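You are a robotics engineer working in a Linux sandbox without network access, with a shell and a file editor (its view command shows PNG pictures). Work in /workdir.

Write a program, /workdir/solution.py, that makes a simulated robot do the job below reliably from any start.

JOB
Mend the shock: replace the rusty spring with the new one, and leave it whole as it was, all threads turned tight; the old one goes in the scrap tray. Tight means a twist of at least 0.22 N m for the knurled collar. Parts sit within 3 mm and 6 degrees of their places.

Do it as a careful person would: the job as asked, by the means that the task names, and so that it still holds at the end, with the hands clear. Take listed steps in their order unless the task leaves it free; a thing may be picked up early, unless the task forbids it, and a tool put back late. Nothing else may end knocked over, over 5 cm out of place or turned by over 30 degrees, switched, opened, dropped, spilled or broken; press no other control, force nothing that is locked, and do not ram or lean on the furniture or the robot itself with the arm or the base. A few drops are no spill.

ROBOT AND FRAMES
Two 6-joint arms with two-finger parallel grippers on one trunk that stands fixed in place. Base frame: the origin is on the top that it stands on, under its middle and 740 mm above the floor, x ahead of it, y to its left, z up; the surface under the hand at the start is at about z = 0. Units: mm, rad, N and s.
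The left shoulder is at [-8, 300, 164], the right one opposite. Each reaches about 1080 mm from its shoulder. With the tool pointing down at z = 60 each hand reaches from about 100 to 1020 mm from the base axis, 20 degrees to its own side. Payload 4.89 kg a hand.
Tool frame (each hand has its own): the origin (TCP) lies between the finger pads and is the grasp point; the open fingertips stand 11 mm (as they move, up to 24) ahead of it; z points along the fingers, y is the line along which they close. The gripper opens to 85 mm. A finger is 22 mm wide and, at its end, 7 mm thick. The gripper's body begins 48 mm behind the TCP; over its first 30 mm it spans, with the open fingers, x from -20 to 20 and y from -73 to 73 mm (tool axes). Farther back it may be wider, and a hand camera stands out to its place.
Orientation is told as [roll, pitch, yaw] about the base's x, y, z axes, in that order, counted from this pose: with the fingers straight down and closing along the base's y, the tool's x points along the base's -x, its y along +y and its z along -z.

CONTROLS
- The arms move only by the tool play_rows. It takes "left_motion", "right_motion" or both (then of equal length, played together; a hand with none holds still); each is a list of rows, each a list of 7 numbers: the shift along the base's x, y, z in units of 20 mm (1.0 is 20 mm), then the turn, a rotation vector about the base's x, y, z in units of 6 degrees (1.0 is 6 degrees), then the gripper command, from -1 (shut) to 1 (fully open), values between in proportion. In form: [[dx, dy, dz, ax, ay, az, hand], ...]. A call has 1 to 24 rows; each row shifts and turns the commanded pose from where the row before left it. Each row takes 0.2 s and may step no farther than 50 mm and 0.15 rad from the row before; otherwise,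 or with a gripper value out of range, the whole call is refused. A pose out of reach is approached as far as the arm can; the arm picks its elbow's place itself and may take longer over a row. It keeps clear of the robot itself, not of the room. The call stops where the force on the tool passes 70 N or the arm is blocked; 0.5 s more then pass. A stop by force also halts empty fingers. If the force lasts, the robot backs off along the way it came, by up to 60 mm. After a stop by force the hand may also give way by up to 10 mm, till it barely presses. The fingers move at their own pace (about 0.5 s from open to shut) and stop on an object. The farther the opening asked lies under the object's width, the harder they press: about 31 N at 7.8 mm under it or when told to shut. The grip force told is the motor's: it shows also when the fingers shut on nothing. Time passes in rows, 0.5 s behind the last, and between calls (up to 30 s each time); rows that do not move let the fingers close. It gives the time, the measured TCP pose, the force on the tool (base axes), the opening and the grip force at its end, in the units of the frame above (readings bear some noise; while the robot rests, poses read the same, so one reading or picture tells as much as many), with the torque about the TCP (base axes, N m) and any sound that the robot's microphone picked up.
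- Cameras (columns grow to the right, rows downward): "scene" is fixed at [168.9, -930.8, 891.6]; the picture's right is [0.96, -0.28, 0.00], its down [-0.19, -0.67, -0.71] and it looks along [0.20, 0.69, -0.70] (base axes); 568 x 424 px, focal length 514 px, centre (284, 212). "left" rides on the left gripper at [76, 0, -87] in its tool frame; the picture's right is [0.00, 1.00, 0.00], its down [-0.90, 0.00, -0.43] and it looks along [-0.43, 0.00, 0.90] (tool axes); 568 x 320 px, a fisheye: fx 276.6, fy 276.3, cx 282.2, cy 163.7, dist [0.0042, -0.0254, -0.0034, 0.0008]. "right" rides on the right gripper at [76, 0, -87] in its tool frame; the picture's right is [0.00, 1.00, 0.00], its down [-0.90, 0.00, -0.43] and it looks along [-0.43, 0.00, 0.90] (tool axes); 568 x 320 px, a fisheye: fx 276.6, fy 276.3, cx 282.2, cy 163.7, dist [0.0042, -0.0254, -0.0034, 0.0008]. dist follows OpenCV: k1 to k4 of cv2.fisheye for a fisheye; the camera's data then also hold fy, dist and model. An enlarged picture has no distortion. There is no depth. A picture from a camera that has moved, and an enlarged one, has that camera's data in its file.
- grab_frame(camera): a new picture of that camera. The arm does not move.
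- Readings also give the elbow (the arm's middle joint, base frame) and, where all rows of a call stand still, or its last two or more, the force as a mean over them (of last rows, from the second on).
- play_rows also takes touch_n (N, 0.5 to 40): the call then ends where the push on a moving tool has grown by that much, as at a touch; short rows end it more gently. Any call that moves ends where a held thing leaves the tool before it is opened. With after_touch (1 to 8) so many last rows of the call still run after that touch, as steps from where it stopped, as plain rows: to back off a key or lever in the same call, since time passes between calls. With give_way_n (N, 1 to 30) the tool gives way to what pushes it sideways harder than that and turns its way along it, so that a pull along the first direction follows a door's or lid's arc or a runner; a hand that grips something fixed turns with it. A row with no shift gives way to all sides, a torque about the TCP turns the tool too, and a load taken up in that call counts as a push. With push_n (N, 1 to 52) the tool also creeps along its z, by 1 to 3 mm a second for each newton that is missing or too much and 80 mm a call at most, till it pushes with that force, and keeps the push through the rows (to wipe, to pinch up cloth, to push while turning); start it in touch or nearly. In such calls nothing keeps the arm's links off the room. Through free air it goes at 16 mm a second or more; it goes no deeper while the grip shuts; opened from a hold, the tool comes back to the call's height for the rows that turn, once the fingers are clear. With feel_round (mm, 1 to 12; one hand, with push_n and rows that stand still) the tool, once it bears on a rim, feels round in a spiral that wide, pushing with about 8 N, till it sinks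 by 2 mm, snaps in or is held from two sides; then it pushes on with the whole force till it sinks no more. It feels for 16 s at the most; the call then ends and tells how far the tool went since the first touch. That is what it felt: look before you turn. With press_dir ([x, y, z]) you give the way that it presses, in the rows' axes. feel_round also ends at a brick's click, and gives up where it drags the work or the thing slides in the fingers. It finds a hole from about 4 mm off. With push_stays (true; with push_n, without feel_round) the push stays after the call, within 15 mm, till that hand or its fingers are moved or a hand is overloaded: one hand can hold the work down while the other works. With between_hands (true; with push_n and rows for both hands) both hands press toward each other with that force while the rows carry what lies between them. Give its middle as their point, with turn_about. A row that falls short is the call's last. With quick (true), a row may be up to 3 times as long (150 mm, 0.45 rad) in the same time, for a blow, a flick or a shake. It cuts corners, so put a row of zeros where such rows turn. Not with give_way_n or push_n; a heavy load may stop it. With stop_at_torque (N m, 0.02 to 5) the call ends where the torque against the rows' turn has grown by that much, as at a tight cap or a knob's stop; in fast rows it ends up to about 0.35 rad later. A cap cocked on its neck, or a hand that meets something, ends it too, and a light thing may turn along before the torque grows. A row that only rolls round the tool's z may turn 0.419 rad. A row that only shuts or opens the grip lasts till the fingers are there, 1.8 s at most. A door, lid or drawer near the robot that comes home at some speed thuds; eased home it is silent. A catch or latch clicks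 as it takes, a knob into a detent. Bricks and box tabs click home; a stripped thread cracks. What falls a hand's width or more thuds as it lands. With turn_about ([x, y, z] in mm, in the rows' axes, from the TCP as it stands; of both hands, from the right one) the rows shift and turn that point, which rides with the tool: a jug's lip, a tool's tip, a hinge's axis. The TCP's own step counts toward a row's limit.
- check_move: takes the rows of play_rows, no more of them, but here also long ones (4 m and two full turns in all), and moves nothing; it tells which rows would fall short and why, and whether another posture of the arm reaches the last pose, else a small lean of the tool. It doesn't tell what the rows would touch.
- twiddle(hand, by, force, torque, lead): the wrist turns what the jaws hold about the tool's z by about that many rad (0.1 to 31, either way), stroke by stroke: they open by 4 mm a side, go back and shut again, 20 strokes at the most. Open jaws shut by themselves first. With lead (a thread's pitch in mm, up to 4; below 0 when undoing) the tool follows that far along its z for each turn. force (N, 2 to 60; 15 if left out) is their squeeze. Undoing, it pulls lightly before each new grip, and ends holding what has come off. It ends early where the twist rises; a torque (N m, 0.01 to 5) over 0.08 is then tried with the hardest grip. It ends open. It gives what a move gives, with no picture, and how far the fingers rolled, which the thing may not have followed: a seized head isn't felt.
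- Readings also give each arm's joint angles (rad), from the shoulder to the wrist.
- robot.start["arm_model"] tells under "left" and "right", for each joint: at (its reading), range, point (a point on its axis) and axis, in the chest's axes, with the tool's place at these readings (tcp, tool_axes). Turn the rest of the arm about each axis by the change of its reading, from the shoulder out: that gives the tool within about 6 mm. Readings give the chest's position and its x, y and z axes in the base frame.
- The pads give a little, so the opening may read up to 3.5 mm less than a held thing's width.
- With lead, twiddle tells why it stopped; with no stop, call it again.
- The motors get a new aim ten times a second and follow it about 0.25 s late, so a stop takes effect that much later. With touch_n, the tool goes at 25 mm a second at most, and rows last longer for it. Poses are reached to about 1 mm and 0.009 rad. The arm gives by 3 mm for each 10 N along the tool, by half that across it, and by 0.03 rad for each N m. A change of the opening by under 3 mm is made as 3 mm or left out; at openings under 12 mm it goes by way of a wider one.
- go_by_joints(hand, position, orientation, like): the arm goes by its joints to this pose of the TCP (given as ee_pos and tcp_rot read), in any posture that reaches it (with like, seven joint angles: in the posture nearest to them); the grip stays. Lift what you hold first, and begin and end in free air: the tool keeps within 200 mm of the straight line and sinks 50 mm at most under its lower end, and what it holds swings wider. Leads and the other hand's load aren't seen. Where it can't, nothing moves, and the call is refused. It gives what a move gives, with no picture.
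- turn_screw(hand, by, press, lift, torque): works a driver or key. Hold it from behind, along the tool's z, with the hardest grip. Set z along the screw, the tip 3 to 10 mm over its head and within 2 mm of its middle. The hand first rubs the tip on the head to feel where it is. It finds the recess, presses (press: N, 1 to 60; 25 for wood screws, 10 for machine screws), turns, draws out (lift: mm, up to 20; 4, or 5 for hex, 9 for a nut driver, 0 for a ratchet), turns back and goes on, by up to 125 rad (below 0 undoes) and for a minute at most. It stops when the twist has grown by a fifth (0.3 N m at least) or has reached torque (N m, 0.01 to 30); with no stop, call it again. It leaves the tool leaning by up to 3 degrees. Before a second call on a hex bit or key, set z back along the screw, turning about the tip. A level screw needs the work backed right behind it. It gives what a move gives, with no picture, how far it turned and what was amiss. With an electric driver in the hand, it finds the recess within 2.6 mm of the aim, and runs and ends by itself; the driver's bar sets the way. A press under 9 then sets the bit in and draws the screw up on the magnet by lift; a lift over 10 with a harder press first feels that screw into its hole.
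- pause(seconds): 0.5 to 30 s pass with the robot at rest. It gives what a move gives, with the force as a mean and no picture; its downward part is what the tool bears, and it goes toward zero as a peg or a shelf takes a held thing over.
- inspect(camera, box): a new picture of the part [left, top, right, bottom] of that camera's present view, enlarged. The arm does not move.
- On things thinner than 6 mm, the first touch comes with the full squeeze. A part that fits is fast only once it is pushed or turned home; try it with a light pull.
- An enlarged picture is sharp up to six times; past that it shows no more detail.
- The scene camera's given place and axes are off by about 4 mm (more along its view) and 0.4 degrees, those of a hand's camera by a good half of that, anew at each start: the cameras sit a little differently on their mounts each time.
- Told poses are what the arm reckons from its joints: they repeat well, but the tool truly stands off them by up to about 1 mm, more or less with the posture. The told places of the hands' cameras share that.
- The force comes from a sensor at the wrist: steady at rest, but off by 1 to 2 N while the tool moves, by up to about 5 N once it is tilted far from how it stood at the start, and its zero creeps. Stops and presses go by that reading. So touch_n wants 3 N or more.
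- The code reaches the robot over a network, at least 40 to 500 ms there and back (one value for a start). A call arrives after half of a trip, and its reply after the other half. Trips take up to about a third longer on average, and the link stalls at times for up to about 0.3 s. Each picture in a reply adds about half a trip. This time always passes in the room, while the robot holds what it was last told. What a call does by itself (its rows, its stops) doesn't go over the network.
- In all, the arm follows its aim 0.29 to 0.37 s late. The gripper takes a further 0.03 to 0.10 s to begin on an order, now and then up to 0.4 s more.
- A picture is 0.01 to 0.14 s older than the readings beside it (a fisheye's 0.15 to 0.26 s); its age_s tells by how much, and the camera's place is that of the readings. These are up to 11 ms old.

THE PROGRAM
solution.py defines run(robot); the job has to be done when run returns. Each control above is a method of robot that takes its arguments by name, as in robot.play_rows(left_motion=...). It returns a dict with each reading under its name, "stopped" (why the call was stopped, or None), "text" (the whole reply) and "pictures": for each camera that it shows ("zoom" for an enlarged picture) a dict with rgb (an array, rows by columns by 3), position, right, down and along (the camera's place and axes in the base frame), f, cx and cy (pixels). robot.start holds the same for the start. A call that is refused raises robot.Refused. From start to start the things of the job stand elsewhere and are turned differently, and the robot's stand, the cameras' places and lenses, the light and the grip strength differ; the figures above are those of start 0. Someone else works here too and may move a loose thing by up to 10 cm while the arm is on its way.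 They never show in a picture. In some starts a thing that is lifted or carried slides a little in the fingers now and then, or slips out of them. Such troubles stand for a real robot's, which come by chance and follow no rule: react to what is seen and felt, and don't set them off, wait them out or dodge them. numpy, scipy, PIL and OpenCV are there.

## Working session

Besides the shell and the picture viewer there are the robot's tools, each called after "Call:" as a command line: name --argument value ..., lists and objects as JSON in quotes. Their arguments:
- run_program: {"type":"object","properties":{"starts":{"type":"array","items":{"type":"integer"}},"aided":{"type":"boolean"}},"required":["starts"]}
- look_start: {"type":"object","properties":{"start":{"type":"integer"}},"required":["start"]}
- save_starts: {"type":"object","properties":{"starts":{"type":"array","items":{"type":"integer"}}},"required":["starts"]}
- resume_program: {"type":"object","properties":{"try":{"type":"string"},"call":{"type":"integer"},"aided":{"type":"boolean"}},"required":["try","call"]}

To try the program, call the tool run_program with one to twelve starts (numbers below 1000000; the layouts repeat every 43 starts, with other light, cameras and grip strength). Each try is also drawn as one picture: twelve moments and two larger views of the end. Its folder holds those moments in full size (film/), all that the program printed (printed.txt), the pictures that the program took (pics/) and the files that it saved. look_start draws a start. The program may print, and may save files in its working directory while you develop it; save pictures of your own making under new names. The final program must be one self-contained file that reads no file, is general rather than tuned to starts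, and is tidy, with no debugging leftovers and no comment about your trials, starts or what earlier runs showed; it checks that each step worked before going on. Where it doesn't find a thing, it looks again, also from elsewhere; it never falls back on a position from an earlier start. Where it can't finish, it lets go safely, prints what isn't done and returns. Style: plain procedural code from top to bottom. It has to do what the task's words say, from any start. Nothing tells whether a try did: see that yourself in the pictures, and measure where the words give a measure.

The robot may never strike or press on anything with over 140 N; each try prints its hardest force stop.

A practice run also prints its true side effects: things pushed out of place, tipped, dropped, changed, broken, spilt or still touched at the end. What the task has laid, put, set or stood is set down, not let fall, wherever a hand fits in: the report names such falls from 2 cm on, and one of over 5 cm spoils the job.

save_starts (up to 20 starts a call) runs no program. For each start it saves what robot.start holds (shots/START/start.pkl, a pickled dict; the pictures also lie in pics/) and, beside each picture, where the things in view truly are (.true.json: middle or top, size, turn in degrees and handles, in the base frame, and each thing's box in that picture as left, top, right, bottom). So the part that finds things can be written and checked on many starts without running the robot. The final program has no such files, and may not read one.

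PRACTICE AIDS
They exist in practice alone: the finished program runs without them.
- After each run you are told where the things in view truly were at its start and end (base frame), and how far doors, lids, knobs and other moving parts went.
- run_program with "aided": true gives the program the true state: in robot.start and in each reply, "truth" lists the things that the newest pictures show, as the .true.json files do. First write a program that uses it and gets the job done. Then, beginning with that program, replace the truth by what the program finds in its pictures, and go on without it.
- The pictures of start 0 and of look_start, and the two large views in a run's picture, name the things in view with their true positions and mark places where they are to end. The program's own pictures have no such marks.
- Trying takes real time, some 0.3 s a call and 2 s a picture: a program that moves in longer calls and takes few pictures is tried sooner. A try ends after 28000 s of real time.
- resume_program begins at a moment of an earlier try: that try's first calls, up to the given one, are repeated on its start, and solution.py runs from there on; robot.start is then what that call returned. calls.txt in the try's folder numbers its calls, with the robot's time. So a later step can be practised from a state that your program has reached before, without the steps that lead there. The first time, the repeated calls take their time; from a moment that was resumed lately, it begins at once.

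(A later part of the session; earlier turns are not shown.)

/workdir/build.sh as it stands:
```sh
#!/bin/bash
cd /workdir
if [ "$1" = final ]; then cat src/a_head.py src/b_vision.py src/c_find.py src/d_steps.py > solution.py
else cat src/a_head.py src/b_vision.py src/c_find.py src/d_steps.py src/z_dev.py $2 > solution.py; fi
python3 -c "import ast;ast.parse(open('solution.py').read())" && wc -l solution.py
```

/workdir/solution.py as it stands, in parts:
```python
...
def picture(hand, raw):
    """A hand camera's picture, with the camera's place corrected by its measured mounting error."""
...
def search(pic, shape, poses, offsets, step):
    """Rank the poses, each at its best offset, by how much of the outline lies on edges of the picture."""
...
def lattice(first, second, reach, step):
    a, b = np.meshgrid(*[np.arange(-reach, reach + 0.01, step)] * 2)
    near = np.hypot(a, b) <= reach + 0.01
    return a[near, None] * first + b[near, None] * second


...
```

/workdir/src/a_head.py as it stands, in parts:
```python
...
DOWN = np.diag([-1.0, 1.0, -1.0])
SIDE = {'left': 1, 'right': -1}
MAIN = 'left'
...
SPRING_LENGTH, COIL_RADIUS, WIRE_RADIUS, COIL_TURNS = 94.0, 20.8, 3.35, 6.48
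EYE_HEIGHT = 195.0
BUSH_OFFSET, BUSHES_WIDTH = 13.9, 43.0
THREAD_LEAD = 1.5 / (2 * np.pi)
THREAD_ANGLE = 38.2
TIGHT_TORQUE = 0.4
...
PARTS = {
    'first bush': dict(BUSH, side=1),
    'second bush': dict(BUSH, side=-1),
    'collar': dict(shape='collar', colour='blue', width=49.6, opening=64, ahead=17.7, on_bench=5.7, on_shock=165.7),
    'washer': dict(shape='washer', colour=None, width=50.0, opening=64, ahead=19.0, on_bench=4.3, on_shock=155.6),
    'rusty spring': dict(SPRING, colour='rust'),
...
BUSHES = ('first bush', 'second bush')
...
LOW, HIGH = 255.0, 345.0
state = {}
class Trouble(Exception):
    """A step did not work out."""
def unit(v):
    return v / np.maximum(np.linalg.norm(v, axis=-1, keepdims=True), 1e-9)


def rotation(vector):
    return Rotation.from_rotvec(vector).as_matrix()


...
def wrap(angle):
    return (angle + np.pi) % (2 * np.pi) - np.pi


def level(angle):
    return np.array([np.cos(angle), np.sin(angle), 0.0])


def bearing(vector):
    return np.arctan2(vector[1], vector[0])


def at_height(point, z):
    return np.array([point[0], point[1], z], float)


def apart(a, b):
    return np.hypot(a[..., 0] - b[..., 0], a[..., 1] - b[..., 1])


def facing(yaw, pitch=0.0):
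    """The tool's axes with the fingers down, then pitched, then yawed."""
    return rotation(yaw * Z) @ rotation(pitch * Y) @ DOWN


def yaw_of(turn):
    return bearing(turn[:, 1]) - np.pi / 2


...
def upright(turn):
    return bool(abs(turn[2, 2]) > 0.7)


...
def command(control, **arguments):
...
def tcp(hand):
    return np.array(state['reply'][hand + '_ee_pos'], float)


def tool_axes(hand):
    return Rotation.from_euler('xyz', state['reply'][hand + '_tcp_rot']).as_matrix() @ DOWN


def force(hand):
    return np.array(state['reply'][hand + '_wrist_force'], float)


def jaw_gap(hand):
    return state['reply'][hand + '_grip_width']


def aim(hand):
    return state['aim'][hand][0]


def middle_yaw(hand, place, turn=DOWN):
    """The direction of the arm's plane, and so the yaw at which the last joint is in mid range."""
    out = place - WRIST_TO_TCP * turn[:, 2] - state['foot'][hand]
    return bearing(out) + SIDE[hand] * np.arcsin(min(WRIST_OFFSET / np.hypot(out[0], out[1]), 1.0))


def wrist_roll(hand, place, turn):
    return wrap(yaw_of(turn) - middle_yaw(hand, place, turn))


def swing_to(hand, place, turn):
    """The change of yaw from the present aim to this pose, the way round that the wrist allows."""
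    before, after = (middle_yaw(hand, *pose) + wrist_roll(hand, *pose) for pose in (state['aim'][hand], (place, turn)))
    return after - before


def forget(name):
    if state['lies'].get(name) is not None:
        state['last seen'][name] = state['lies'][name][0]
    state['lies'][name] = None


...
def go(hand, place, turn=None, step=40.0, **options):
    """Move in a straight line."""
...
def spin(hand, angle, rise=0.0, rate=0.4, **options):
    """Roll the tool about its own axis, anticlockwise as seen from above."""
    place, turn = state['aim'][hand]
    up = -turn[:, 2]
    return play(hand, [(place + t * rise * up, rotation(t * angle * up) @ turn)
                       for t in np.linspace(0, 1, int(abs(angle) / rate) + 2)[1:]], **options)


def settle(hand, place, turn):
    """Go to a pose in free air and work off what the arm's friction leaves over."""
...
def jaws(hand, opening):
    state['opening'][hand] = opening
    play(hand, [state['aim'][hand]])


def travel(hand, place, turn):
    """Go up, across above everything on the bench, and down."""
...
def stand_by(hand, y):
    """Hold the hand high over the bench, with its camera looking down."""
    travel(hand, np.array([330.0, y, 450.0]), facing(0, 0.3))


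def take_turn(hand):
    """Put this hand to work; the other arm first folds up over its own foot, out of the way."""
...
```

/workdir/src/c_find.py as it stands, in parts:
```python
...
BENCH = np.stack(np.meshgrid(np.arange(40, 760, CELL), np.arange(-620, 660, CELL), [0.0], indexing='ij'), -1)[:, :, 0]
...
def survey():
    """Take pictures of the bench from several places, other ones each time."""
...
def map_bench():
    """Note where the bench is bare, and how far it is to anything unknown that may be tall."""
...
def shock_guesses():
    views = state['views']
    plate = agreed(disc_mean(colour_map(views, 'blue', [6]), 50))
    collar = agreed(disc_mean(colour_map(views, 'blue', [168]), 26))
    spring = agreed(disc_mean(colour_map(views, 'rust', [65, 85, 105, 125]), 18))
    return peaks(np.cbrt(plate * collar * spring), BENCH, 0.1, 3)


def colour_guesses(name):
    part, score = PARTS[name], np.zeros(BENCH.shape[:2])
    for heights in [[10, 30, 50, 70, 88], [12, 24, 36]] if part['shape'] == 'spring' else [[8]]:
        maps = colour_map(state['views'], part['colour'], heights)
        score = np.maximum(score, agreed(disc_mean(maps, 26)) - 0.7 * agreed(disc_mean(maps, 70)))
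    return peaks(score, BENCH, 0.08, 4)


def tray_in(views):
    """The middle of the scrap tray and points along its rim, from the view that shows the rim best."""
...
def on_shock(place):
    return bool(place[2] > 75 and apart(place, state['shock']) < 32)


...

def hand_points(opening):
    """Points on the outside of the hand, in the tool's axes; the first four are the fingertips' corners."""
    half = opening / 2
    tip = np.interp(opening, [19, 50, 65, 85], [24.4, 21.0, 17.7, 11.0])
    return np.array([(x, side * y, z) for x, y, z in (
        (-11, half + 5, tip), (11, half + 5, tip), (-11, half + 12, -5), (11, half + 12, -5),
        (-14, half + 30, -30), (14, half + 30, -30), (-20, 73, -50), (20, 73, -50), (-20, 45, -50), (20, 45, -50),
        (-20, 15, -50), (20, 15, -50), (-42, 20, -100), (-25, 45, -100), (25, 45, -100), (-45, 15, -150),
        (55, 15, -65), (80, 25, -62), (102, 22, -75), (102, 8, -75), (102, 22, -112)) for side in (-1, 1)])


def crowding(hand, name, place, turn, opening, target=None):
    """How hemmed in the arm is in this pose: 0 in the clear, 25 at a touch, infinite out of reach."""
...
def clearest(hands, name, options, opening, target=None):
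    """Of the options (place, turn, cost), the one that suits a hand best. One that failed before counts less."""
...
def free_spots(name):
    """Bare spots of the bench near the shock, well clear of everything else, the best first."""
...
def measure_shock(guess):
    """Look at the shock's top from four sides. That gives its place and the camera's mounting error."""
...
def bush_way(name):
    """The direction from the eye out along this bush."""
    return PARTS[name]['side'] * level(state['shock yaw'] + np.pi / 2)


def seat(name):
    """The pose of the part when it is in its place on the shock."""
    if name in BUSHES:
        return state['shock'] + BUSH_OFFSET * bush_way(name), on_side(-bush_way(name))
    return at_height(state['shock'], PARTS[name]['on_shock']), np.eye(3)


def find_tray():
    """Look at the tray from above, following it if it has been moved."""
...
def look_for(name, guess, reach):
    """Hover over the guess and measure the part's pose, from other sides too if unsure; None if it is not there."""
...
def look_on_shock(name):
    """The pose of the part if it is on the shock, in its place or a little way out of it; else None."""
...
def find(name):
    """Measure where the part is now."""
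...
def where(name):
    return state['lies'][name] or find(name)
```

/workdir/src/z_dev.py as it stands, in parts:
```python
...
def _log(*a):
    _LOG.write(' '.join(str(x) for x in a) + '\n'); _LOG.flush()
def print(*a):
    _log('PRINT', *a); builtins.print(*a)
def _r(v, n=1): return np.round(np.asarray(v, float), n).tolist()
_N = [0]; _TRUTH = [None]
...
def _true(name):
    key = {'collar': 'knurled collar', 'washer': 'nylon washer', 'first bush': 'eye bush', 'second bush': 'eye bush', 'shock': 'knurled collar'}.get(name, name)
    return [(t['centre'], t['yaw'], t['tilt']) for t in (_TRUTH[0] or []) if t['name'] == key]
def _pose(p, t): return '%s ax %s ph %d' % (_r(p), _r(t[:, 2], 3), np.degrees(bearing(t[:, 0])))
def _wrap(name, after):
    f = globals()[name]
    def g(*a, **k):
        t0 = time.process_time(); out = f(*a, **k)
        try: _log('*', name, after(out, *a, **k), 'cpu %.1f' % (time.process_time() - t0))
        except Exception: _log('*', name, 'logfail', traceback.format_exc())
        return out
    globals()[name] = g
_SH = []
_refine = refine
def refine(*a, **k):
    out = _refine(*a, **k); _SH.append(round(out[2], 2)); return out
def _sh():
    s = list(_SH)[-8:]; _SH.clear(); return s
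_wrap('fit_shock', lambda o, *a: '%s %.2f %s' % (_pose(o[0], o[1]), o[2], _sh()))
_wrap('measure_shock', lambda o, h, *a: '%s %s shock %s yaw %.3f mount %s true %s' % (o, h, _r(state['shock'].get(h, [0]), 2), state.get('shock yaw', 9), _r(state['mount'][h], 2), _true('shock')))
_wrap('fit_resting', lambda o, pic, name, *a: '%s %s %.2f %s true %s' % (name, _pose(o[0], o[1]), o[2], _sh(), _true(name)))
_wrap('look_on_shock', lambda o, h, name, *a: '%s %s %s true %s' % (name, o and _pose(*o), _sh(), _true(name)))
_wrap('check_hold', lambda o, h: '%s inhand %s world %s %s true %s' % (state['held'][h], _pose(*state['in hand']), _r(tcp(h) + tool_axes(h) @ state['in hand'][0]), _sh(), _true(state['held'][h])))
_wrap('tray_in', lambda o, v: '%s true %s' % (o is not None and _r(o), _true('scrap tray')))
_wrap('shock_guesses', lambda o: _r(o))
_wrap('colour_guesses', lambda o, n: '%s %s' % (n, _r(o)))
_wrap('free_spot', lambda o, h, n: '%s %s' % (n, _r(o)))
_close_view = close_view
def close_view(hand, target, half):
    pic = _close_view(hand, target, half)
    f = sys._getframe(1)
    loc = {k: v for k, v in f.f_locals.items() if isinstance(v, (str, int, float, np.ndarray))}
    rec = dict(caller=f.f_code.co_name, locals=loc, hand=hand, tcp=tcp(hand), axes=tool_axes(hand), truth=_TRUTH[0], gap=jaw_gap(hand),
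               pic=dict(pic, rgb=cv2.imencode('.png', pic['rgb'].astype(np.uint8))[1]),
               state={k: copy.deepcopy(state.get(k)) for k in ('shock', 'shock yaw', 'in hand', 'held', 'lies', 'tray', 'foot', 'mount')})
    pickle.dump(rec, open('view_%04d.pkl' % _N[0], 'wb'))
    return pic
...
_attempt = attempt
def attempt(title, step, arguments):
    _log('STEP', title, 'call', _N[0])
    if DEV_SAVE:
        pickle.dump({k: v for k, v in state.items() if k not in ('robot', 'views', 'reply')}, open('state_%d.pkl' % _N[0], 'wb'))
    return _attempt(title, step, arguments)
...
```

```bash
cd /workdir && cat > src/d_steps.py <<'EOF'


# ---------------------------------------------------------------- holding and setting down

def over_shock(hand):
    return apart(tcp(hand), state['shock']) < 12


def reach_down(hand, place, turn, opening, depth):
    """Bring the open fingers down round a thing, feeling for a touch over the last stretch."""
    above = place + depth * Z
    if apart(aim(hand), place) > 25 or aim(hand)[2] > above[2] + 100:
        state['opening'][hand] = opening
    travel(hand, above + 25 * Z, turn)
    if abs(jaw_gap(hand) - opening) > 3:
        jaws(hand, opening)
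    settle(hand, above, turn)
    if go(hand, place, step=2.0, touch_n=5):
        if tcp(hand)[2] > place[2] + 6:
            raise Trouble('the fingers met something on their way down')
        place = at_height(place, tcp(hand)[2] + 2)
    settle(hand, place, turn)


def grip(hand, name):
    jaws(hand, 0)
    if abs(jaw_gap(hand) - PARTS[name]['width']) > 3.5:
        raise Trouble(f'the fingers missed the {name}')


def note_hold(hand, name, middle, attitude):
    """Note that the hand holds the part, which has this pose."""
    turn = tool_axes(hand)
    offset, attitude = (middle - tcp(hand)) @ turn, turn.T @ attitude
    state['held'][hand], state['lies'][name] = name, None
    state['in hand'] = offset if abs(attitude[1, 2]) > 0.7 else offset * [1, 0, 1], attitude


def held_pose(hand):
    offset, attitude = state['in hand']
    return tcp(hand) + tool_axes(hand) @ offset, tool_axes(hand) @ attitude


def check_hold(hand):
    """See how the part sits in the fingers now; it may have slid or swung. False if it is not seen."""
    name, (middle, attitude) = state['held'][hand], held_pose(hand)
    shape, (across, between, along) = PARTS[name]['shape'], tool_axes(hand).T
    pivot = tcp(hand) + 16 * along
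    pic = close_view(hand, (pivot + middle) / 2, {'bush': 26, 'spring': 50}.get(shape, 38))
    best = refine(pic, shape, middle, attitude, [across, between, along], [between], 2.0)
    if best[2] < 0.7:
        others = {'bush': [np.eye(3), DOWN], 'spring': [rotation(a * Z) for a in all_round(6)]}.get(shape, [np.eye(3)])
        poses = [(pivot + swing @ (middle - pivot), swing @ attitude @ other)
                 for a in np.radians(np.arange(-36, 37, 6)) for swing in [rotation(a * between)] for other in others]
        for place, turn in search(pic, shape, poses, lattice(across, along, 12, 1.5), 1.5)[:5]:
            spins = [between] + [turn[:, 2]] * (shape == 'spring')
            fit = refine(pic, shape, place, turn, [across, between, along], spins, 2.0)
            if fit[2] > best[2] + 0.07:
                best = fit
    if best[2] > 0.38:
        note_hold(hand, name, *best[:2])
    return best[2] > 0.38


def resting_pitch(name):
    """The pitch of the hand at which the held part is the right way up: a bush lies, the others stand."""
    x, y, z = state['in hand'][1][:, 2]
    return 0.0 if abs(y) > 0.7 else wrap(2 * (np.arctan2(z, x) if name in BUSHES else -np.arctan2(x, z))) / 2


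def leave(hand):
    """Note that the held part now rests where it is."""
    name = state['held'][hand]
    state['lies'][name], state['held'][hand] = held_pose(hand), None
    state['last seen'][name] = state['lies'][name][0]


def release(hand):
    opening = PARTS[state['held'][hand]]['opening']
    leave(hand)
    jaws(hand, opening)
    go(hand, aim(hand) + 45 * Z, step=20)


def set_down(hand, spots, floor=0.0):
    """Lower the held part, the right way up, onto one of the spots until it bears, and let go."""
    name = state['held'][hand]
    check_hold(hand)
    part = PARTS[name]
    pitch = np.clip(resting_pitch(name), -1.05 if part['shape'] == 'spring' else -0.62, 1.1)
    options = [(at_height(spot, floor + part['on_bench']) - turn @ state['in hand'][0], turn, cost)
               for spot, cost in spots for turn in [facing(yaw, pitch) for yaw in all_round()]]
    _, place, turn = clearest([hand], name, options, part['opening'])
    travel(hand, place + 28 * Z, turn)
    if not (go(hand, place + 6 * Z, step=2.0, touch_n=4) or go(hand, place - 14 * Z, step=1.0, touch_n=4)):
        raise Trouble(f'the {name} met no support')
    release(hand)


def lay_aside(hand):
    set_down(hand, free_spots(state['held'][hand]))


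def draw_off(hand):
    """Take the held part up and clear; a bush that is in the eye comes out sideways first."""
    name, middle = state['held'][hand], held_pose(hand)[0]
    if name in BUSHES and np.linalg.norm(middle - state['shock']) < 30:
        go(hand, aim(hand) + bush_way(name) * (BUSH_OFFSET + 20 - (middle - state['shock']) @ bush_way(name)), step=3)
    go(hand, aim(hand) + 12 * Z, step=4)
    go(hand, at_height(aim(hand), max(aim(hand)[2], HIGH if PARTS[name]['shape'] == 'spring' else LOW)), step=15)


def make_safe():
    """After a step has failed: set down what a hand holds, open the jaws and take the hands up."""
    for hand in sorted(state['at work']):
        for _ in range(4):
            try:
                if state['held'][hand]:
                    draw_off(hand)
                    lay_aside(hand)
                elif jaw_gap(hand) > 8 and state['opening'][hand] == 0:
                    jaws(hand, min(jaw_gap(hand) + 16, 85))
                go(hand, at_height(aim(hand), max(aim(hand)[2], LOW)), step=20)
                break
            except Trouble as trouble:
                print(f'While making safe: {trouble}.')
                state['failed'].append(state['chosen'])


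# ---------------------------------------------------------------- taking parts from the bench

def grasps(name, middle, attitude):
    """The poses (place, turn, cost) in which the part can be taken; one that is the wrong way up is taken aslant."""
    part, axis, options = PARTS[name], attitude[:, 2], []
    if upright(attitude) == (name in BUSHES):
        for yaw in all_round() if name in BUSHES else bearing(axis) + all_round(2):
            for pitch in {'bush': [0.96], 'spring': [-0.55, 0.55, 0.8, 1.05]}.get(part['shape'], [-0.55, 1.0]):
                turn = facing(yaw, pitch)
                if part['shape'] == 'spring':
                    place = middle + 20 * axis * np.sign(pitch * axis @ level(yaw)) - 12 * turn[:, 2]
                elif name in BUSHES:
                    place = middle + 14 * level(yaw) + (18 if axis[2] > 0 else 12.3) * Z
                else:
                    place = middle - turn @ [np.sign(pitch) * 6, 0, 18]
                options.append((place, turn, 10 * abs(pitch - 0.8)))
        return options
    tip = fingertip_reach(part['width'])
    for index, yaw in enumerate(bearing(axis) + all_round(4) if name in BUSHES else all_round()):
        endwise = name in BUSHES and index % 2
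        target = middle + (2.8 if endwise else -5.5) * axis * (name in BUSHES) + (part['ahead'] - tip) * Z
        for pitch in (0.0, 0.3, -0.3, 0.55, -0.55):
            turn = facing(yaw, pitch)
            place = target - turn @ [-7 * np.sign(pitch), 0, tip] + 4 * abs(np.sin(pitch)) * Z
            cost = 20 * endwise + (12 + 15 * abs(pitch) if pitch else 0)
            if name == 'new spring':
                cost += 12 * (abs(wrist_roll(MAIN, state['shock'], facing(spring_yaw(turn.T @ attitude)))) > 2.6)
            options.append((place, turn, cost))
    return options


def spring_yaw(attitude):
    """The yaw at which a spring that has this attitude in the hand is turned as the old one was."""
    return state['wire end'] - bearing(DOWN @ attitude[:, 0])


def take_from_bench(name, middle, attitude):
    part = PARTS[name]
    hand, place, turn = clearest(SIDE, name, grasps(name, middle, attitude), part['opening'])
    take_turn(hand)
    state['opening'][hand] = part['opening']
    travel(hand, place + 55 * Z, turn)
    pic = close_view(hand, middle, {'bush': 26, 'spring': 60}.get(part['shape'], 40))
    seen, _, share = refine(pic, part['shape'], middle, attitude, [X, Y], [], 4.0)
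    if share < 0.3:
        raise Trouble(f'the {name} is no longer where it was')
    shift = (seen - middle) * (share > 0.6)
    reach_down(hand, place + shift, turn, part['opening'], 24)
    grip(hand, name)
    note_hold(hand, name, middle + shift, attitude)
    go(hand, aim(hand) + 12 * Z, step=4)
    go(hand, aim(hand) + 45 * Z, step=15)
    return hand


# ---------------------------------------------------------------- taking parts from the shock

def seated(name):
    place, turn = where(name)
    middle, attitude = seat(name)
    return (np.linalg.norm(place - middle) < (6 if PARTS[name]['shape'] == 'spring' else 3.5)
            and abs(turn[:, 2] @ attitude[:, 2]) > 0.95)


def wind_back(height, roll):
    """With open jaws round the collar at this height, bring the wrist to this roll."""
    collar = PARTS['collar']
    place = at_height(state['shock'], height + collar['ahead'])
    turn = facing(middle_yaw(MAIN, place) + roll)
    if over_shock(MAIN) and aim(MAIN)[2] < place[2] + 10:
        jaws(MAIN, collar['opening'])
        spin(MAIN, swing_to(MAIN, place, turn))
        settle(MAIN, place, turn)
    else:
        reach_down(MAIN, place, turn, collar['opening'], 14)


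def comes_away():
    """Try a light pull on what the jaws hold. If it stays, the hand goes back."""
    place, before = aim(MAIN), tcp(MAIN)[2]
    go(MAIN, place + 4 * Z, step=2)
    if tcp(MAIN)[2] > before + 2.2:
        return True
    go(MAIN, place)
    return False


def unscrew_collar(height):
    """Turn the collar up its thread, stroke by stroke, until it comes away in the fingers."""
    top = PARTS['collar']['on_shock'] + THREAD_ANGLE * THREAD_LEAD + 0.4
    for _ in range(14):
        wind_back(height, -2.7)
        grip(MAIN, 'collar')
        spin(MAIN, 5.4, 5.4 * THREAD_LEAD)
        height = min(height + 5.4 * THREAD_LEAD, top)
        if height > top - 2.2 and comes_away():
            note_hold(MAIN, 'collar', tcp(MAIN) - PARTS['collar']['ahead'] * Z, np.eye(3))
            return
    raise Trouble('the collar does not come off')


def take_from_shock(name):
    part, (middle, attitude) = PARTS[name], where(name)
    take_turn(MAIN)
    if seated(name):
        middle = seat(name)[0]
    if name == 'collar' and middle[2] < 179:
        unscrew_collar(middle[2])
    else:
        place, yaw = middle + part['ahead'] * Z, state['shock yaw']
        if name in BUSHES:
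            place, yaw = place + 5.8 * bush_way(name), bearing(-bush_way(name))
        if abs(wrist_roll(MAIN, place, facing(yaw))) > 2.85:
            yaw += np.pi
        reach_down(MAIN, place, facing(yaw), part['opening'], 24 if name in BUSHES else 16)
        grip(MAIN, name)
        note_hold(MAIN, name, middle, attitude)
    draw_off(MAIN)
    return MAIN


def take(name):
    """Take the part from wherever it is. Gives the hand that holds it."""
    pose = state['lies'][name]
    if pose is None or not on_shock(pose[0]):
        pose = find(name)
    return take_from_shock(name) if on_shock(pose[0]) else take_from_bench(name, *pose)


def pick_up(name):
    """Get the part into the left hand with the fingers straight down, by way of a free spot if need be."""
    for _ in range(4):
        hand = take(name)
        if hand == MAIN and abs(resting_pitch(name)) < 0.15 and abs(state['in hand'][1][1, 2]) < 0.15:
            return
        lay_aside(hand)
    raise Trouble(f'the {name} could not be taken the right way up')


# ---------------------------------------------------------------- the steps: taking the shock apart

def make_room(_):
    stand_by(MAIN, 400)
    take_turn(MAIN)


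def find_shock_and_tray(_):
    survey()
    state['tray'] = tray_in(state['views'])
    if state['tray'] is None:
        raise Trouble('the scrap tray was not found')
    if not any(measure_shock(guess) for guess in shock_guesses()):
        raise Trouble('the shock was not found')
    map_bench()
    for name in PARTS.keys() - {'new spring'}:
        state['lies'][name], state['last seen'][name] = seat(name), seat(name)[0]
    state['last seen']['new spring'] = next(iter(colour_guesses('new spring')), HIGH * Z)


def remove(name):
    if on_shock(where(name)[0]):
        lay_aside(take(name))


def note_wire_end(name):
    pose = look_on_shock(name)
    if pose is not None:
        state['lies'][name], state['wire end'] = (seat(name)[0], pose[1]), bearing(pose[1][:, 0])


def in_tray(name):
    """Whether the part stands or lies on the floor of the tray."""
    place, turn = where(name)
    if on_shock(place):
        return False
    find_tray()
    inside = cv2.pointPolygonTest(state['tray'][1][:, :2].astype(np.float32), tuple(map(float, place[:2])), True)
    return inside > 16 and place[2] < (60 if upright(turn) else 36) and not 0.15 < abs(turn[2, 2]) < 0.97


def scrap(name):
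    if not in_tray(name):
        pick_up(name)
        set_down(MAIN, [(find_tray(), 0.0)], TRAY_FLOOR)
        state['lies'][name] = look_for(name, state['last seen'][name], 22) or state['lies'][name]
        if not in_tray(name):
            raise Trouble(f'the {name} is not in the tray')


def check_tray(name):
    forget(name)
    scrap(name)


# ---------------------------------------------------------------- the steps: putting the shock together

def carrying_pose(middle, yaw):
    """The tool pose at this yaw that puts the held part's middle here, the right way up."""
    pitch = resting_pitch(state['held'][MAIN])
    turn = facing(yaw, pitch if abs(pitch) > 0.025 else 0.0)
    return middle - turn @ state['in hand'][0], turn


def bring(name, middle, yaw, pitch, slide):
    """Carry the held part here, and see that it has not swung or slid in the fingers by more than this."""
    travel(MAIN, *carrying_pose(middle, yaw))
    if not check_hold(MAIN):
        raise Trouble(f'the {name} is not seen in the fingers')
    if abs(resting_pitch(name)) > pitch or not slide[0] < state['in hand'][0][2] - PARTS[name]['ahead'] < slide[1]:
        raise Trouble(f'the {name} has shifted too far in the fingers')


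def slide_on(name, yaw, height):
    """Lower the held ring or spring over the shock's body until its middle rests at this height."""
    above = at_height(state['shock'], 216 + PARTS[name]['on_bench'])
    bring(name, above, yaw, 0.15, (-7, 2 if name == 'new spring' else 7))
    settle(MAIN, *carrying_pose(above, yaw))
    end = aim(MAIN)[2] - above[2] + height
    for _ in range(8):
        free = force(MAIN)
        touched = aim(MAIN)[2] > end + 6 and go(MAIN, at_height(aim(MAIN), end + 5), step=3.0, touch_n=5)
        if not (touched or go(MAIN, at_height(aim(MAIN), end - 5), step=1.0, touch_n=4)):
            raise Trouble(f'the {name} met no seat')
        if tcp(MAIN)[2] < end + 2.5:
            return
        go(MAIN, aim(MAIN) - 2 * Z, rest=2)
        go(MAIN, aim(MAIN) + 4 * Z + 0.8 * unit((force(MAIN) - free) * [1, 1, 0]))
    raise Trouble(f'the {name} catches on its way down')


def check_seat(name):
    """The part was felt to reach its place; see that it has stayed there."""
    state['lies'][name] = look_on_shock(name) or seat(name)
    if not seated(name):
        raise Trouble(f'the {name} is not on its seat')


def fit_loose_part(name):
    if seated(name):
        return
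    pick_up(name)
    yaw = spring_yaw(state['in hand'][1]) if name == 'new spring' else state['shock yaw']
    roll = np.clip(wrist_roll(MAIN, state['shock'], facing(yaw)), -2.9, 2.9)
    slide_on(name, middle_yaw(MAIN, state['shock']) + roll, PARTS[name]['on_shock'])
    release(MAIN)
    check_seat(name)


def screw_stroke(angle, sink, rate):
    """Turn the collar down its thread. Gives the angle turned, and whether the twist rose."""
    before = wrist_roll(MAIN, *state['aim'][MAIN])
    stopped = spin(MAIN, -angle, -sink, rate, stop_at_torque=0.2)
    return before - wrist_roll(MAIN, *state['aim'][MAIN]), stopped


def screw_on_collar(name):
    home = PARTS[name]['on_shock']
    pick_up(name)
    slide_on(name, middle_yaw(MAIN, state['shock']) + 2.7, home + THREAD_ANGLE * THREAD_LEAD)
    leave(MAIN)
    go(MAIN, aim(MAIN) - 1.2 * Z)
    turned, _ = screw_stroke(5.4, 5.4 * THREAD_LEAD, 0.3)
    if comes_away():
        note_hold(MAIN, name, *held_pose(MAIN))
        raise Trouble('the collar did not catch the thread')
    for _ in range(11):
        left = max(THREAD_ANGLE - turned, 0)
        wind_back(home + left * THREAD_LEAD + 0.3, 2.7)
        grip(MAIN, name)
        angle = min(5.4, left - 1.5) if left > 3.5 else 5.4
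        more, stopped = screw_stroke(angle, min(angle, left) * THREAD_LEAD, 0.4 if left > 3.5 else 0.1)
        turned += more
        if stopped and turned > THREAD_ANGLE - 5:
            break
    else:
        raise Trouble('the collar does not run down to the washer')
    for torque in (TIGHT_TORQUE, TIGHT_TORQUE, 0.8 * TIGHT_TORQUE):
        wind_back(home + 0.3, 1.0)
        reply = command('twiddle', hand=MAIN, by=2.0, force=30, torque=torque, lead=1.5)
        state['aim'][MAIN], state['opening'][MAIN] = (tcp(MAIN), tool_axes(MAIN)), jaw_gap(MAIN)
        if 'rose to the torque asked' in reply['text']:
            go(MAIN, at_height(state['shock'], LOW), facing(yaw_of(tool_axes(MAIN))), step=20)
            check_seat(name)
            return
    raise Trouble('the collar does not come tight')


def push_bush_in(name):
    if seated(name):
        return
    pick_up(name)
    home, out = seat(name)[0], bush_way(name)
    yaw = bearing(out * np.sign(state['in hand'][1][0, 2]))
    bring(name, home + 14 * out + 45 * Z, yaw, 0.25, (-8, 5))
    place, turn = carrying_pose(home, yaw)
    if (turn @ state['in hand'][1][:, 2]) @ out > -0.95 or not 1.5 < (place + 17 * turn[:, 2] - home) @ out < 14:
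        raise Trouble(f'the {name} has shifted too far in the fingers')
    go(MAIN, place + 14 * out + 45 * Z, turn)
    go(MAIN, place + 14 * out, step=15)
    for aside, up in ((0, -0.7), (0, -2.1), (0, 0.7), (1.5, -0.7), (-1.5, -0.7), (0, -3.4), (0, 2.1)):
        target = place + aside * np.cross(Z, out) + up * Z
        settle(MAIN, target + 9 * out, turn)
        go(MAIN, target - 4 * out, step=1.0, touch_n=11)
        if (tcp(MAIN) - target) @ out < 2.8:
            go(MAIN, aim(MAIN) - 3.5 * out, step=1.0)
            go(MAIN, aim(MAIN) + out * max((tcp(MAIN) - aim(MAIN)) @ out, 0))
            release(MAIN)
            check_seat(name)
            return
        go(MAIN, target + 9 * out, step=3)
    raise Trouble(f'the {name} does not go into the eye')


def squeeze_bushes_home(_):
    """Pinch both bushes end to end; their width together tells whether they are home."""
    for name in BUSHES:
        push_bush_in(name)
    place = state['shock'] + 14 * Z
    turn = min((facing(state['shock yaw'] + a) for a in (0, np.pi)), key=lambda t: abs(wrist_roll(MAIN, place, t)))
    reach_down(take_turn(MAIN), place, turn, 64, 22)
    jaws(MAIN, 0)
    if jaw_gap(MAIN) > BUSHES_WIDTH + 0.4:
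        for side in (1, -1, 0):
            go(MAIN, place + 3 * side * bush_way(BUSHES[0]), step=1.5)
    width = jaw_gap(MAIN)
    jaws(MAIN, 64)
    popped = 'pop' in state['reply']['text']
    go(MAIN, at_height(place, LOW), step=20)
    if popped or abs(width - BUSHES_WIDTH) > 0.7:
        for name in BUSHES:
            forget(name)
        raise Trouble(f'the bushes are not home: they measure {width:.1f} mm end to end')


def clear_hands(_):
    stand_by(take_turn(MAIN), 300)


# ---------------------------------------------------------------- the job

STEPS = [
    ('make room for the left arm', make_room, None),
    ('find the shock and the scrap tray', find_shock_and_tray, None),
    ('find the new spring', find, 'new spring'),
    ('pull out the first bush', remove, 'first bush'),
    ('pull out the second bush', remove, 'second bush'),
    ('take off the collar', remove, 'collar'),
    ('lift off the washer', remove, 'washer'),
    ('see how the rusty spring is turned', note_wire_end, 'rusty spring'),
    ('put the rusty spring in the scrap tray', scrap, 'rusty spring'),
    ('fit the new spring', fit_loose_part, 'new spring'),
    ('fit the washer', fit_loose_part, 'washer'),
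    ('screw the collar tight', screw_on_collar, 'collar'),
    ('push in the first bush', push_bush_in, 'first bush'),
    ('push in the second bush', push_bush_in, 'second bush'),
    ('squeeze the bushes home', squeeze_bushes_home, None),
    ('see that the rusty spring is still in the tray', check_tray, 'rusty spring'),
]


def begin(robot):
    start = robot.start
    chest, chest_axes = np.array(start['chest position']), np.array(start['chest axes'])
    state.update({'robot': robot, 'reply': start, 'aim': {}, 'opening': {}, 'held': {}, 'foot': {}, 'mount': {},
                  'lens': {}, 'lies': dict.fromkeys(PARTS), 'last seen': {}, 'at work': set(SIDE), 'wire end': 0.0,
                  'surveys': 0, 'sweeps': 0, 'failed': [], 'chosen': (MAIN, np.zeros(3), DOWN),
                  'open': np.full(BENCH.shape[:2], 500.0)})
    for hand in SIDE:
        state['aim'][hand] = (tcp(hand), tool_axes(hand))
        state['opening'][hand], state['held'][hand], state['mount'][hand] = 85, None, np.zeros(3)
        state['foot'][hand] = chest + np.array(start['arm_model'][hand]['point'][0]) @ chest_axes
        pic, turn = picture(hand, start['pictures'][hand]), tool_axes(hand)
        state['lens'][hand] = dict(pic, eye=(pic['eye'] - tcp(hand)) @ turn, axes=pic['axes'] @ turn)


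def attempt(title, step, name):
    """Do a step. After a failure the hands let go safely, the part is looked for anew and the step begins again."""
    for _ in range(6):
        try:
            step(name)
            return True
        except Trouble as trouble:
            print(f'Trying to {title}: {trouble}.')
            state['failed'].append(state['chosen'])
            if name:
                forget(name)
            make_safe()
    return False


def run(robot):
    begin(robot)
    for number, (title, step, name) in enumerate(STEPS):
        if not attempt(title, step, name):
            print('Not done: ' + '; '.join(entry[0] for entry in STEPS[number:]) + '.')
            break
    else:
        print('The shock is mended and the rusty spring is in the scrap tray.')
    attempt('take the hands clear', clear_hands, None)
EOF
python3 - <<'EOF'
import re
p='src/c_find.py'; s=open(p).read()
s=s.replace('''def hand_points(opening):
    """Points on the outside of the hand, in the tool's axes; the first four are the fingertips' corners."""
    half = opening / 2
    tip = np.interp(opening, [19, 50, 65, 85], [24.4, 21.0, 17.7, 11.0])
''','''def fingertip_reach(opening):
    return np.interp(opening, [19, 50, 65, 85], [24.4, 21.0, 17.7, 11.0])


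def hand_points(opening):
    """Points on the outside of the hand, in the tool's axes; the first four are the fingertips' corners."""
    half, tip = opening / 2, fingertip_reach(opening)
''')
open(p,'w').write(s)
p='src/a_head.py'; s=open(p).read()
s=s.replace("EYE_HEIGHT = 195.0\n","EYE_HEIGHT, TRAY_FLOOR = 195.0, 4.0\n")
open(p,'w').write(s)
p='src/z_dev.py'; s=open(p).read()
s=s.replace('''_wrap('measure_shock', lambda o, h, *a: '%s %s shock %s yaw %.3f mount %s true %s' % (o, h, _r(state['shock'].get(h, [0]), 2), state.get('shock yaw', 9), _r(state['mount'][h], 2), _true('shock')))''',
'''_wrap('measure_shock', lambda o, *a: '%s shock %s yaw %.3f mount %s true %s' % (o, _r(state.get('shock', [0]), 2), state.get('shock yaw', 9), _r(state['mount'][MAIN], 2), _true('shock')))''')
s=s.replace('''lambda o, h, name, *a: '%s %s %s true %s' % (name, o and _pose(*o)''','''lambda o, name, *a: '%s %s %s true %s' % (name, o and _pose(*o)''')
s=s.replace("o is not None and _r(o), _true('scrap tray')","o is not None and _r(o[0]), _true('scrap tray')")
s=s.replace('''_wrap('free_spot', lambda o, h, n: '%s %s' % (n, _r(o)))''','''_wrap('clearest', lambda o, hands, n, opts, opening, target=None: '%s %s %s yaw %d pitch %.2f crowd %.0f from %s' % (n, o[0], _r(o[1]), np.degrees(yaw_of(o[2])), np.arcsin(o[2][2, 0]), crowding(o[0], n, o[1], o[2], opening, target), sys._getframe(2).f_code.co_name))
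_wrap('patch_guesses', lambda o, pic, n, p: '%s patch %s -> %s' % (n, _r(p), _r(o)))
def _dump_maps(o):
    pickle.dump({k: state[k] for k in ('bare', 'open', 'shock', 'tray', 'foot')}, open('maps.pkl', 'wb')); return ''
_wrap('map_bench', _dump_maps)''')
s=s.replace('''def attempt(title, step, arguments):
    _log('STEP', title, 'call', _N[0])''','''def attempt(title, step, arguments):
    _log('STEP', title, 'call', _N[0], 't', state['reply']['t'])''')
s=s.replace("('shock', 'shock yaw', 'in hand',","('shock', 'shock yaw', 'wire end', 'in hand',")
s=s.replace('''    out = _refine(*a, **k); _SH.append(round(out[2], 2)); return out''','''    out = _refine(*a, **k); _SH.append(round(out[2], 2))
    if sys._getframe(1).f_code.co_name == 'take_from_bench': _log('* precheck', _r(out[0] - a[2]), _sh())
    return out''')
s=s.replace('''_wrap('fit_resting', lambda o, pic, name, *a: ''','''_wrap('fit_resting', lambda o, pic, name, *a: sys._getframe(2).f_code.co_name + ' ' + ''')
open(p,'w').write(s)
EOF
./build.sh; python3 -m pyflakes solution.py 2>&1 | head -20
```

```text
1548 solution.py
python3.13: No module named pyflakes
```

```bash
cd /workdir && cat > lint.py <<'EOF'
import ast,builtins,sys,symtable
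src=open('solution.py').read()
top=symtable.symtable(src,'s','exec')
g={s.get_name() for s in top.get_symbols() if s.is_assigned() or s.is_imported() or s.is_namespace()}|set(dir(builtins))
used=set()
def walk(t):
    for s in t.get_symbols():
        if s.is_referenced() and (s.is_global() or t is top):
            used.add(s.get_name())
            if s.get_name() not in g: print('undefined',s.get_name(),'in',t.get_name())
    for c in t.get_children(): walk(c)
walk(top)
print('unused',sorted(n for n in g-used-set(dir(builtins))))
print('long',[i+1 for i,l in enumerate(src.split('\n')) if len(l)>120][:40])
EOF
./build.sh final; python3 lint.py; ./build.sh
```

```text
1462 solution.py
unused ['run']
long [866]
1548 solution.py
```

Call:
run_program --starts '[0,22]' --aided true

```text
start 0: the program ran to its end; ended at 650 s after 372 calls; force stops 0; side effects: none; picture: runs/020_start0/film.png
truly, at the start (base frame, mm): new spring middle [249.0, -208.0, 48.0], turned 82.0 degrees; nylon washer middle [350.0, -150.0, 155.0], turned -90.0 degrees; knurled collar middle [350.0, -150.0, 166.0], turned -90.0 degrees; eye bush middle [350.0, -139.0, 195.0], turned 90.0 degrees; eye bush middle [350.0, -161.0, 195.0], turned 90.0 degrees; rusty spring middle [350.0, -150.0, 104.0], turned -90.0 degrees; shock scrap top [430.0, 130.0, 4.0], turned -90.0 degrees; leaflet middle [684.0, -441.0, 133.0], turned -86.0 degrees; scrap tray middle [430.0, 130.0, 18.0], turned -90.0 degrees
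truly, at the end (base frame, mm): new spring middle [249.0, -208.0, 48.0], turned 82.0 degrees; nylon washer middle [208.0, 39.0, 5.0], turned -135.0 degrees; knurled collar middle [207.0, -65.0, 6.0], turned 33.0 degrees; eye bush middle [284.0, -17.0, 10.0], turned -135.0 degrees; eye bush middle [484.0, -76.0, 10.0], turned -135.0 degrees; rusty spring middle [378.0, 69.0, 45.0], turned -69.0 degrees; shock scrap top [418.0, 115.0, 4.0], turned -91.0 degrees
Trying to put the rusty spring in the scrap tray: the rusty spring is not in the tray.
Trying to put the rusty spring in the scrap tray: the rusty spring slipped out of the fingers.
Trying to put the rusty spring in the scrap tray: the rusty spring was not found.
Trying to put the rusty spring in the scrap tray: the rusty spring was not found.
Trying to put the rusty spring in the scrap tray: the rusty spring was not found.
Trying to put the rusty spring in the scrap tray: the rusty spring was not found.
Not done: put the rusty spring in the scrap tray; fit the new spring; fit the washer; screw the collar tight; push in the first bush; push in the second bush; squeeze the bushes home; see that the rusty spring is still in the tray.

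start 22: the program ran to its end; ended at 663 s after 392 calls; force stops 0; side effects: none; picture: runs/020_start22/film.png
truly, at the start (base frame, mm): new spring middle [238.0, -382.0, 48.0], turned 147.0 degrees; nylon washer middle [350.0, -150.0, 155.0], turned -90.0 degrees; knurled collar middle [350.0, -150.0, 166.0], turned -90.0 degrees; eye bush middle [350.0, -139.0, 195.0], turned 90.0 degrees; eye bush middle [350.0, -161.0, 195.0], turned 90.0 degrees; rusty spring middle [350.0, -150.0, 104.0], turned -90.0 degrees; shock scrap top [430.0, 130.0, 4.0], turned -90.0 degrees; scrap tray middle [430.0, 130.0, 18.0], turned -90.0 degrees
truly, at the end (base frame, mm): new spring middle [238.0, -382.0, 48.0], turned 147.0 degrees; nylon washer middle [200.0, -11.0, 5.0], turned -149.0 degrees; knurled collar middle [467.0, -55.0, 6.0], turned 85.0 degrees; eye bush middle [207.0, -107.0, 10.0], turned -150.0 degrees; eye bush middle [295.0, -11.0, 10.0], turned -135.0 degrees; rusty spring middle [432.0, 128.0, 52.0], turned -105.0 degrees; shock scrap top [430.0, 130.0, 4.0], turned -90.0 degrees
Trying to put the rusty spring in the scrap tray: the rusty spring is not in the tray.
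Trying to put the rusty spring in the scrap tray: the rusty spring is not in the tray.
Trying to put the rusty spring in the scrap tray: the rusty spring is not in the tray.
Trying to put the rusty spring in the scrap tray: the rusty spring is not in the tray.
Trying to put the rusty spring in the scrap tray: the rusty spring is not in the tray.
Trying to put the rusty spring in the scrap tray: the rusty spring is not in the tray.
Not done: put the rusty spring in the scrap tray; fit the new spring; fit the washer; screw the collar tight; push in the first bush; push in the second bush; squeeze the bushes home; see that the rusty spring is still in the tray.
```

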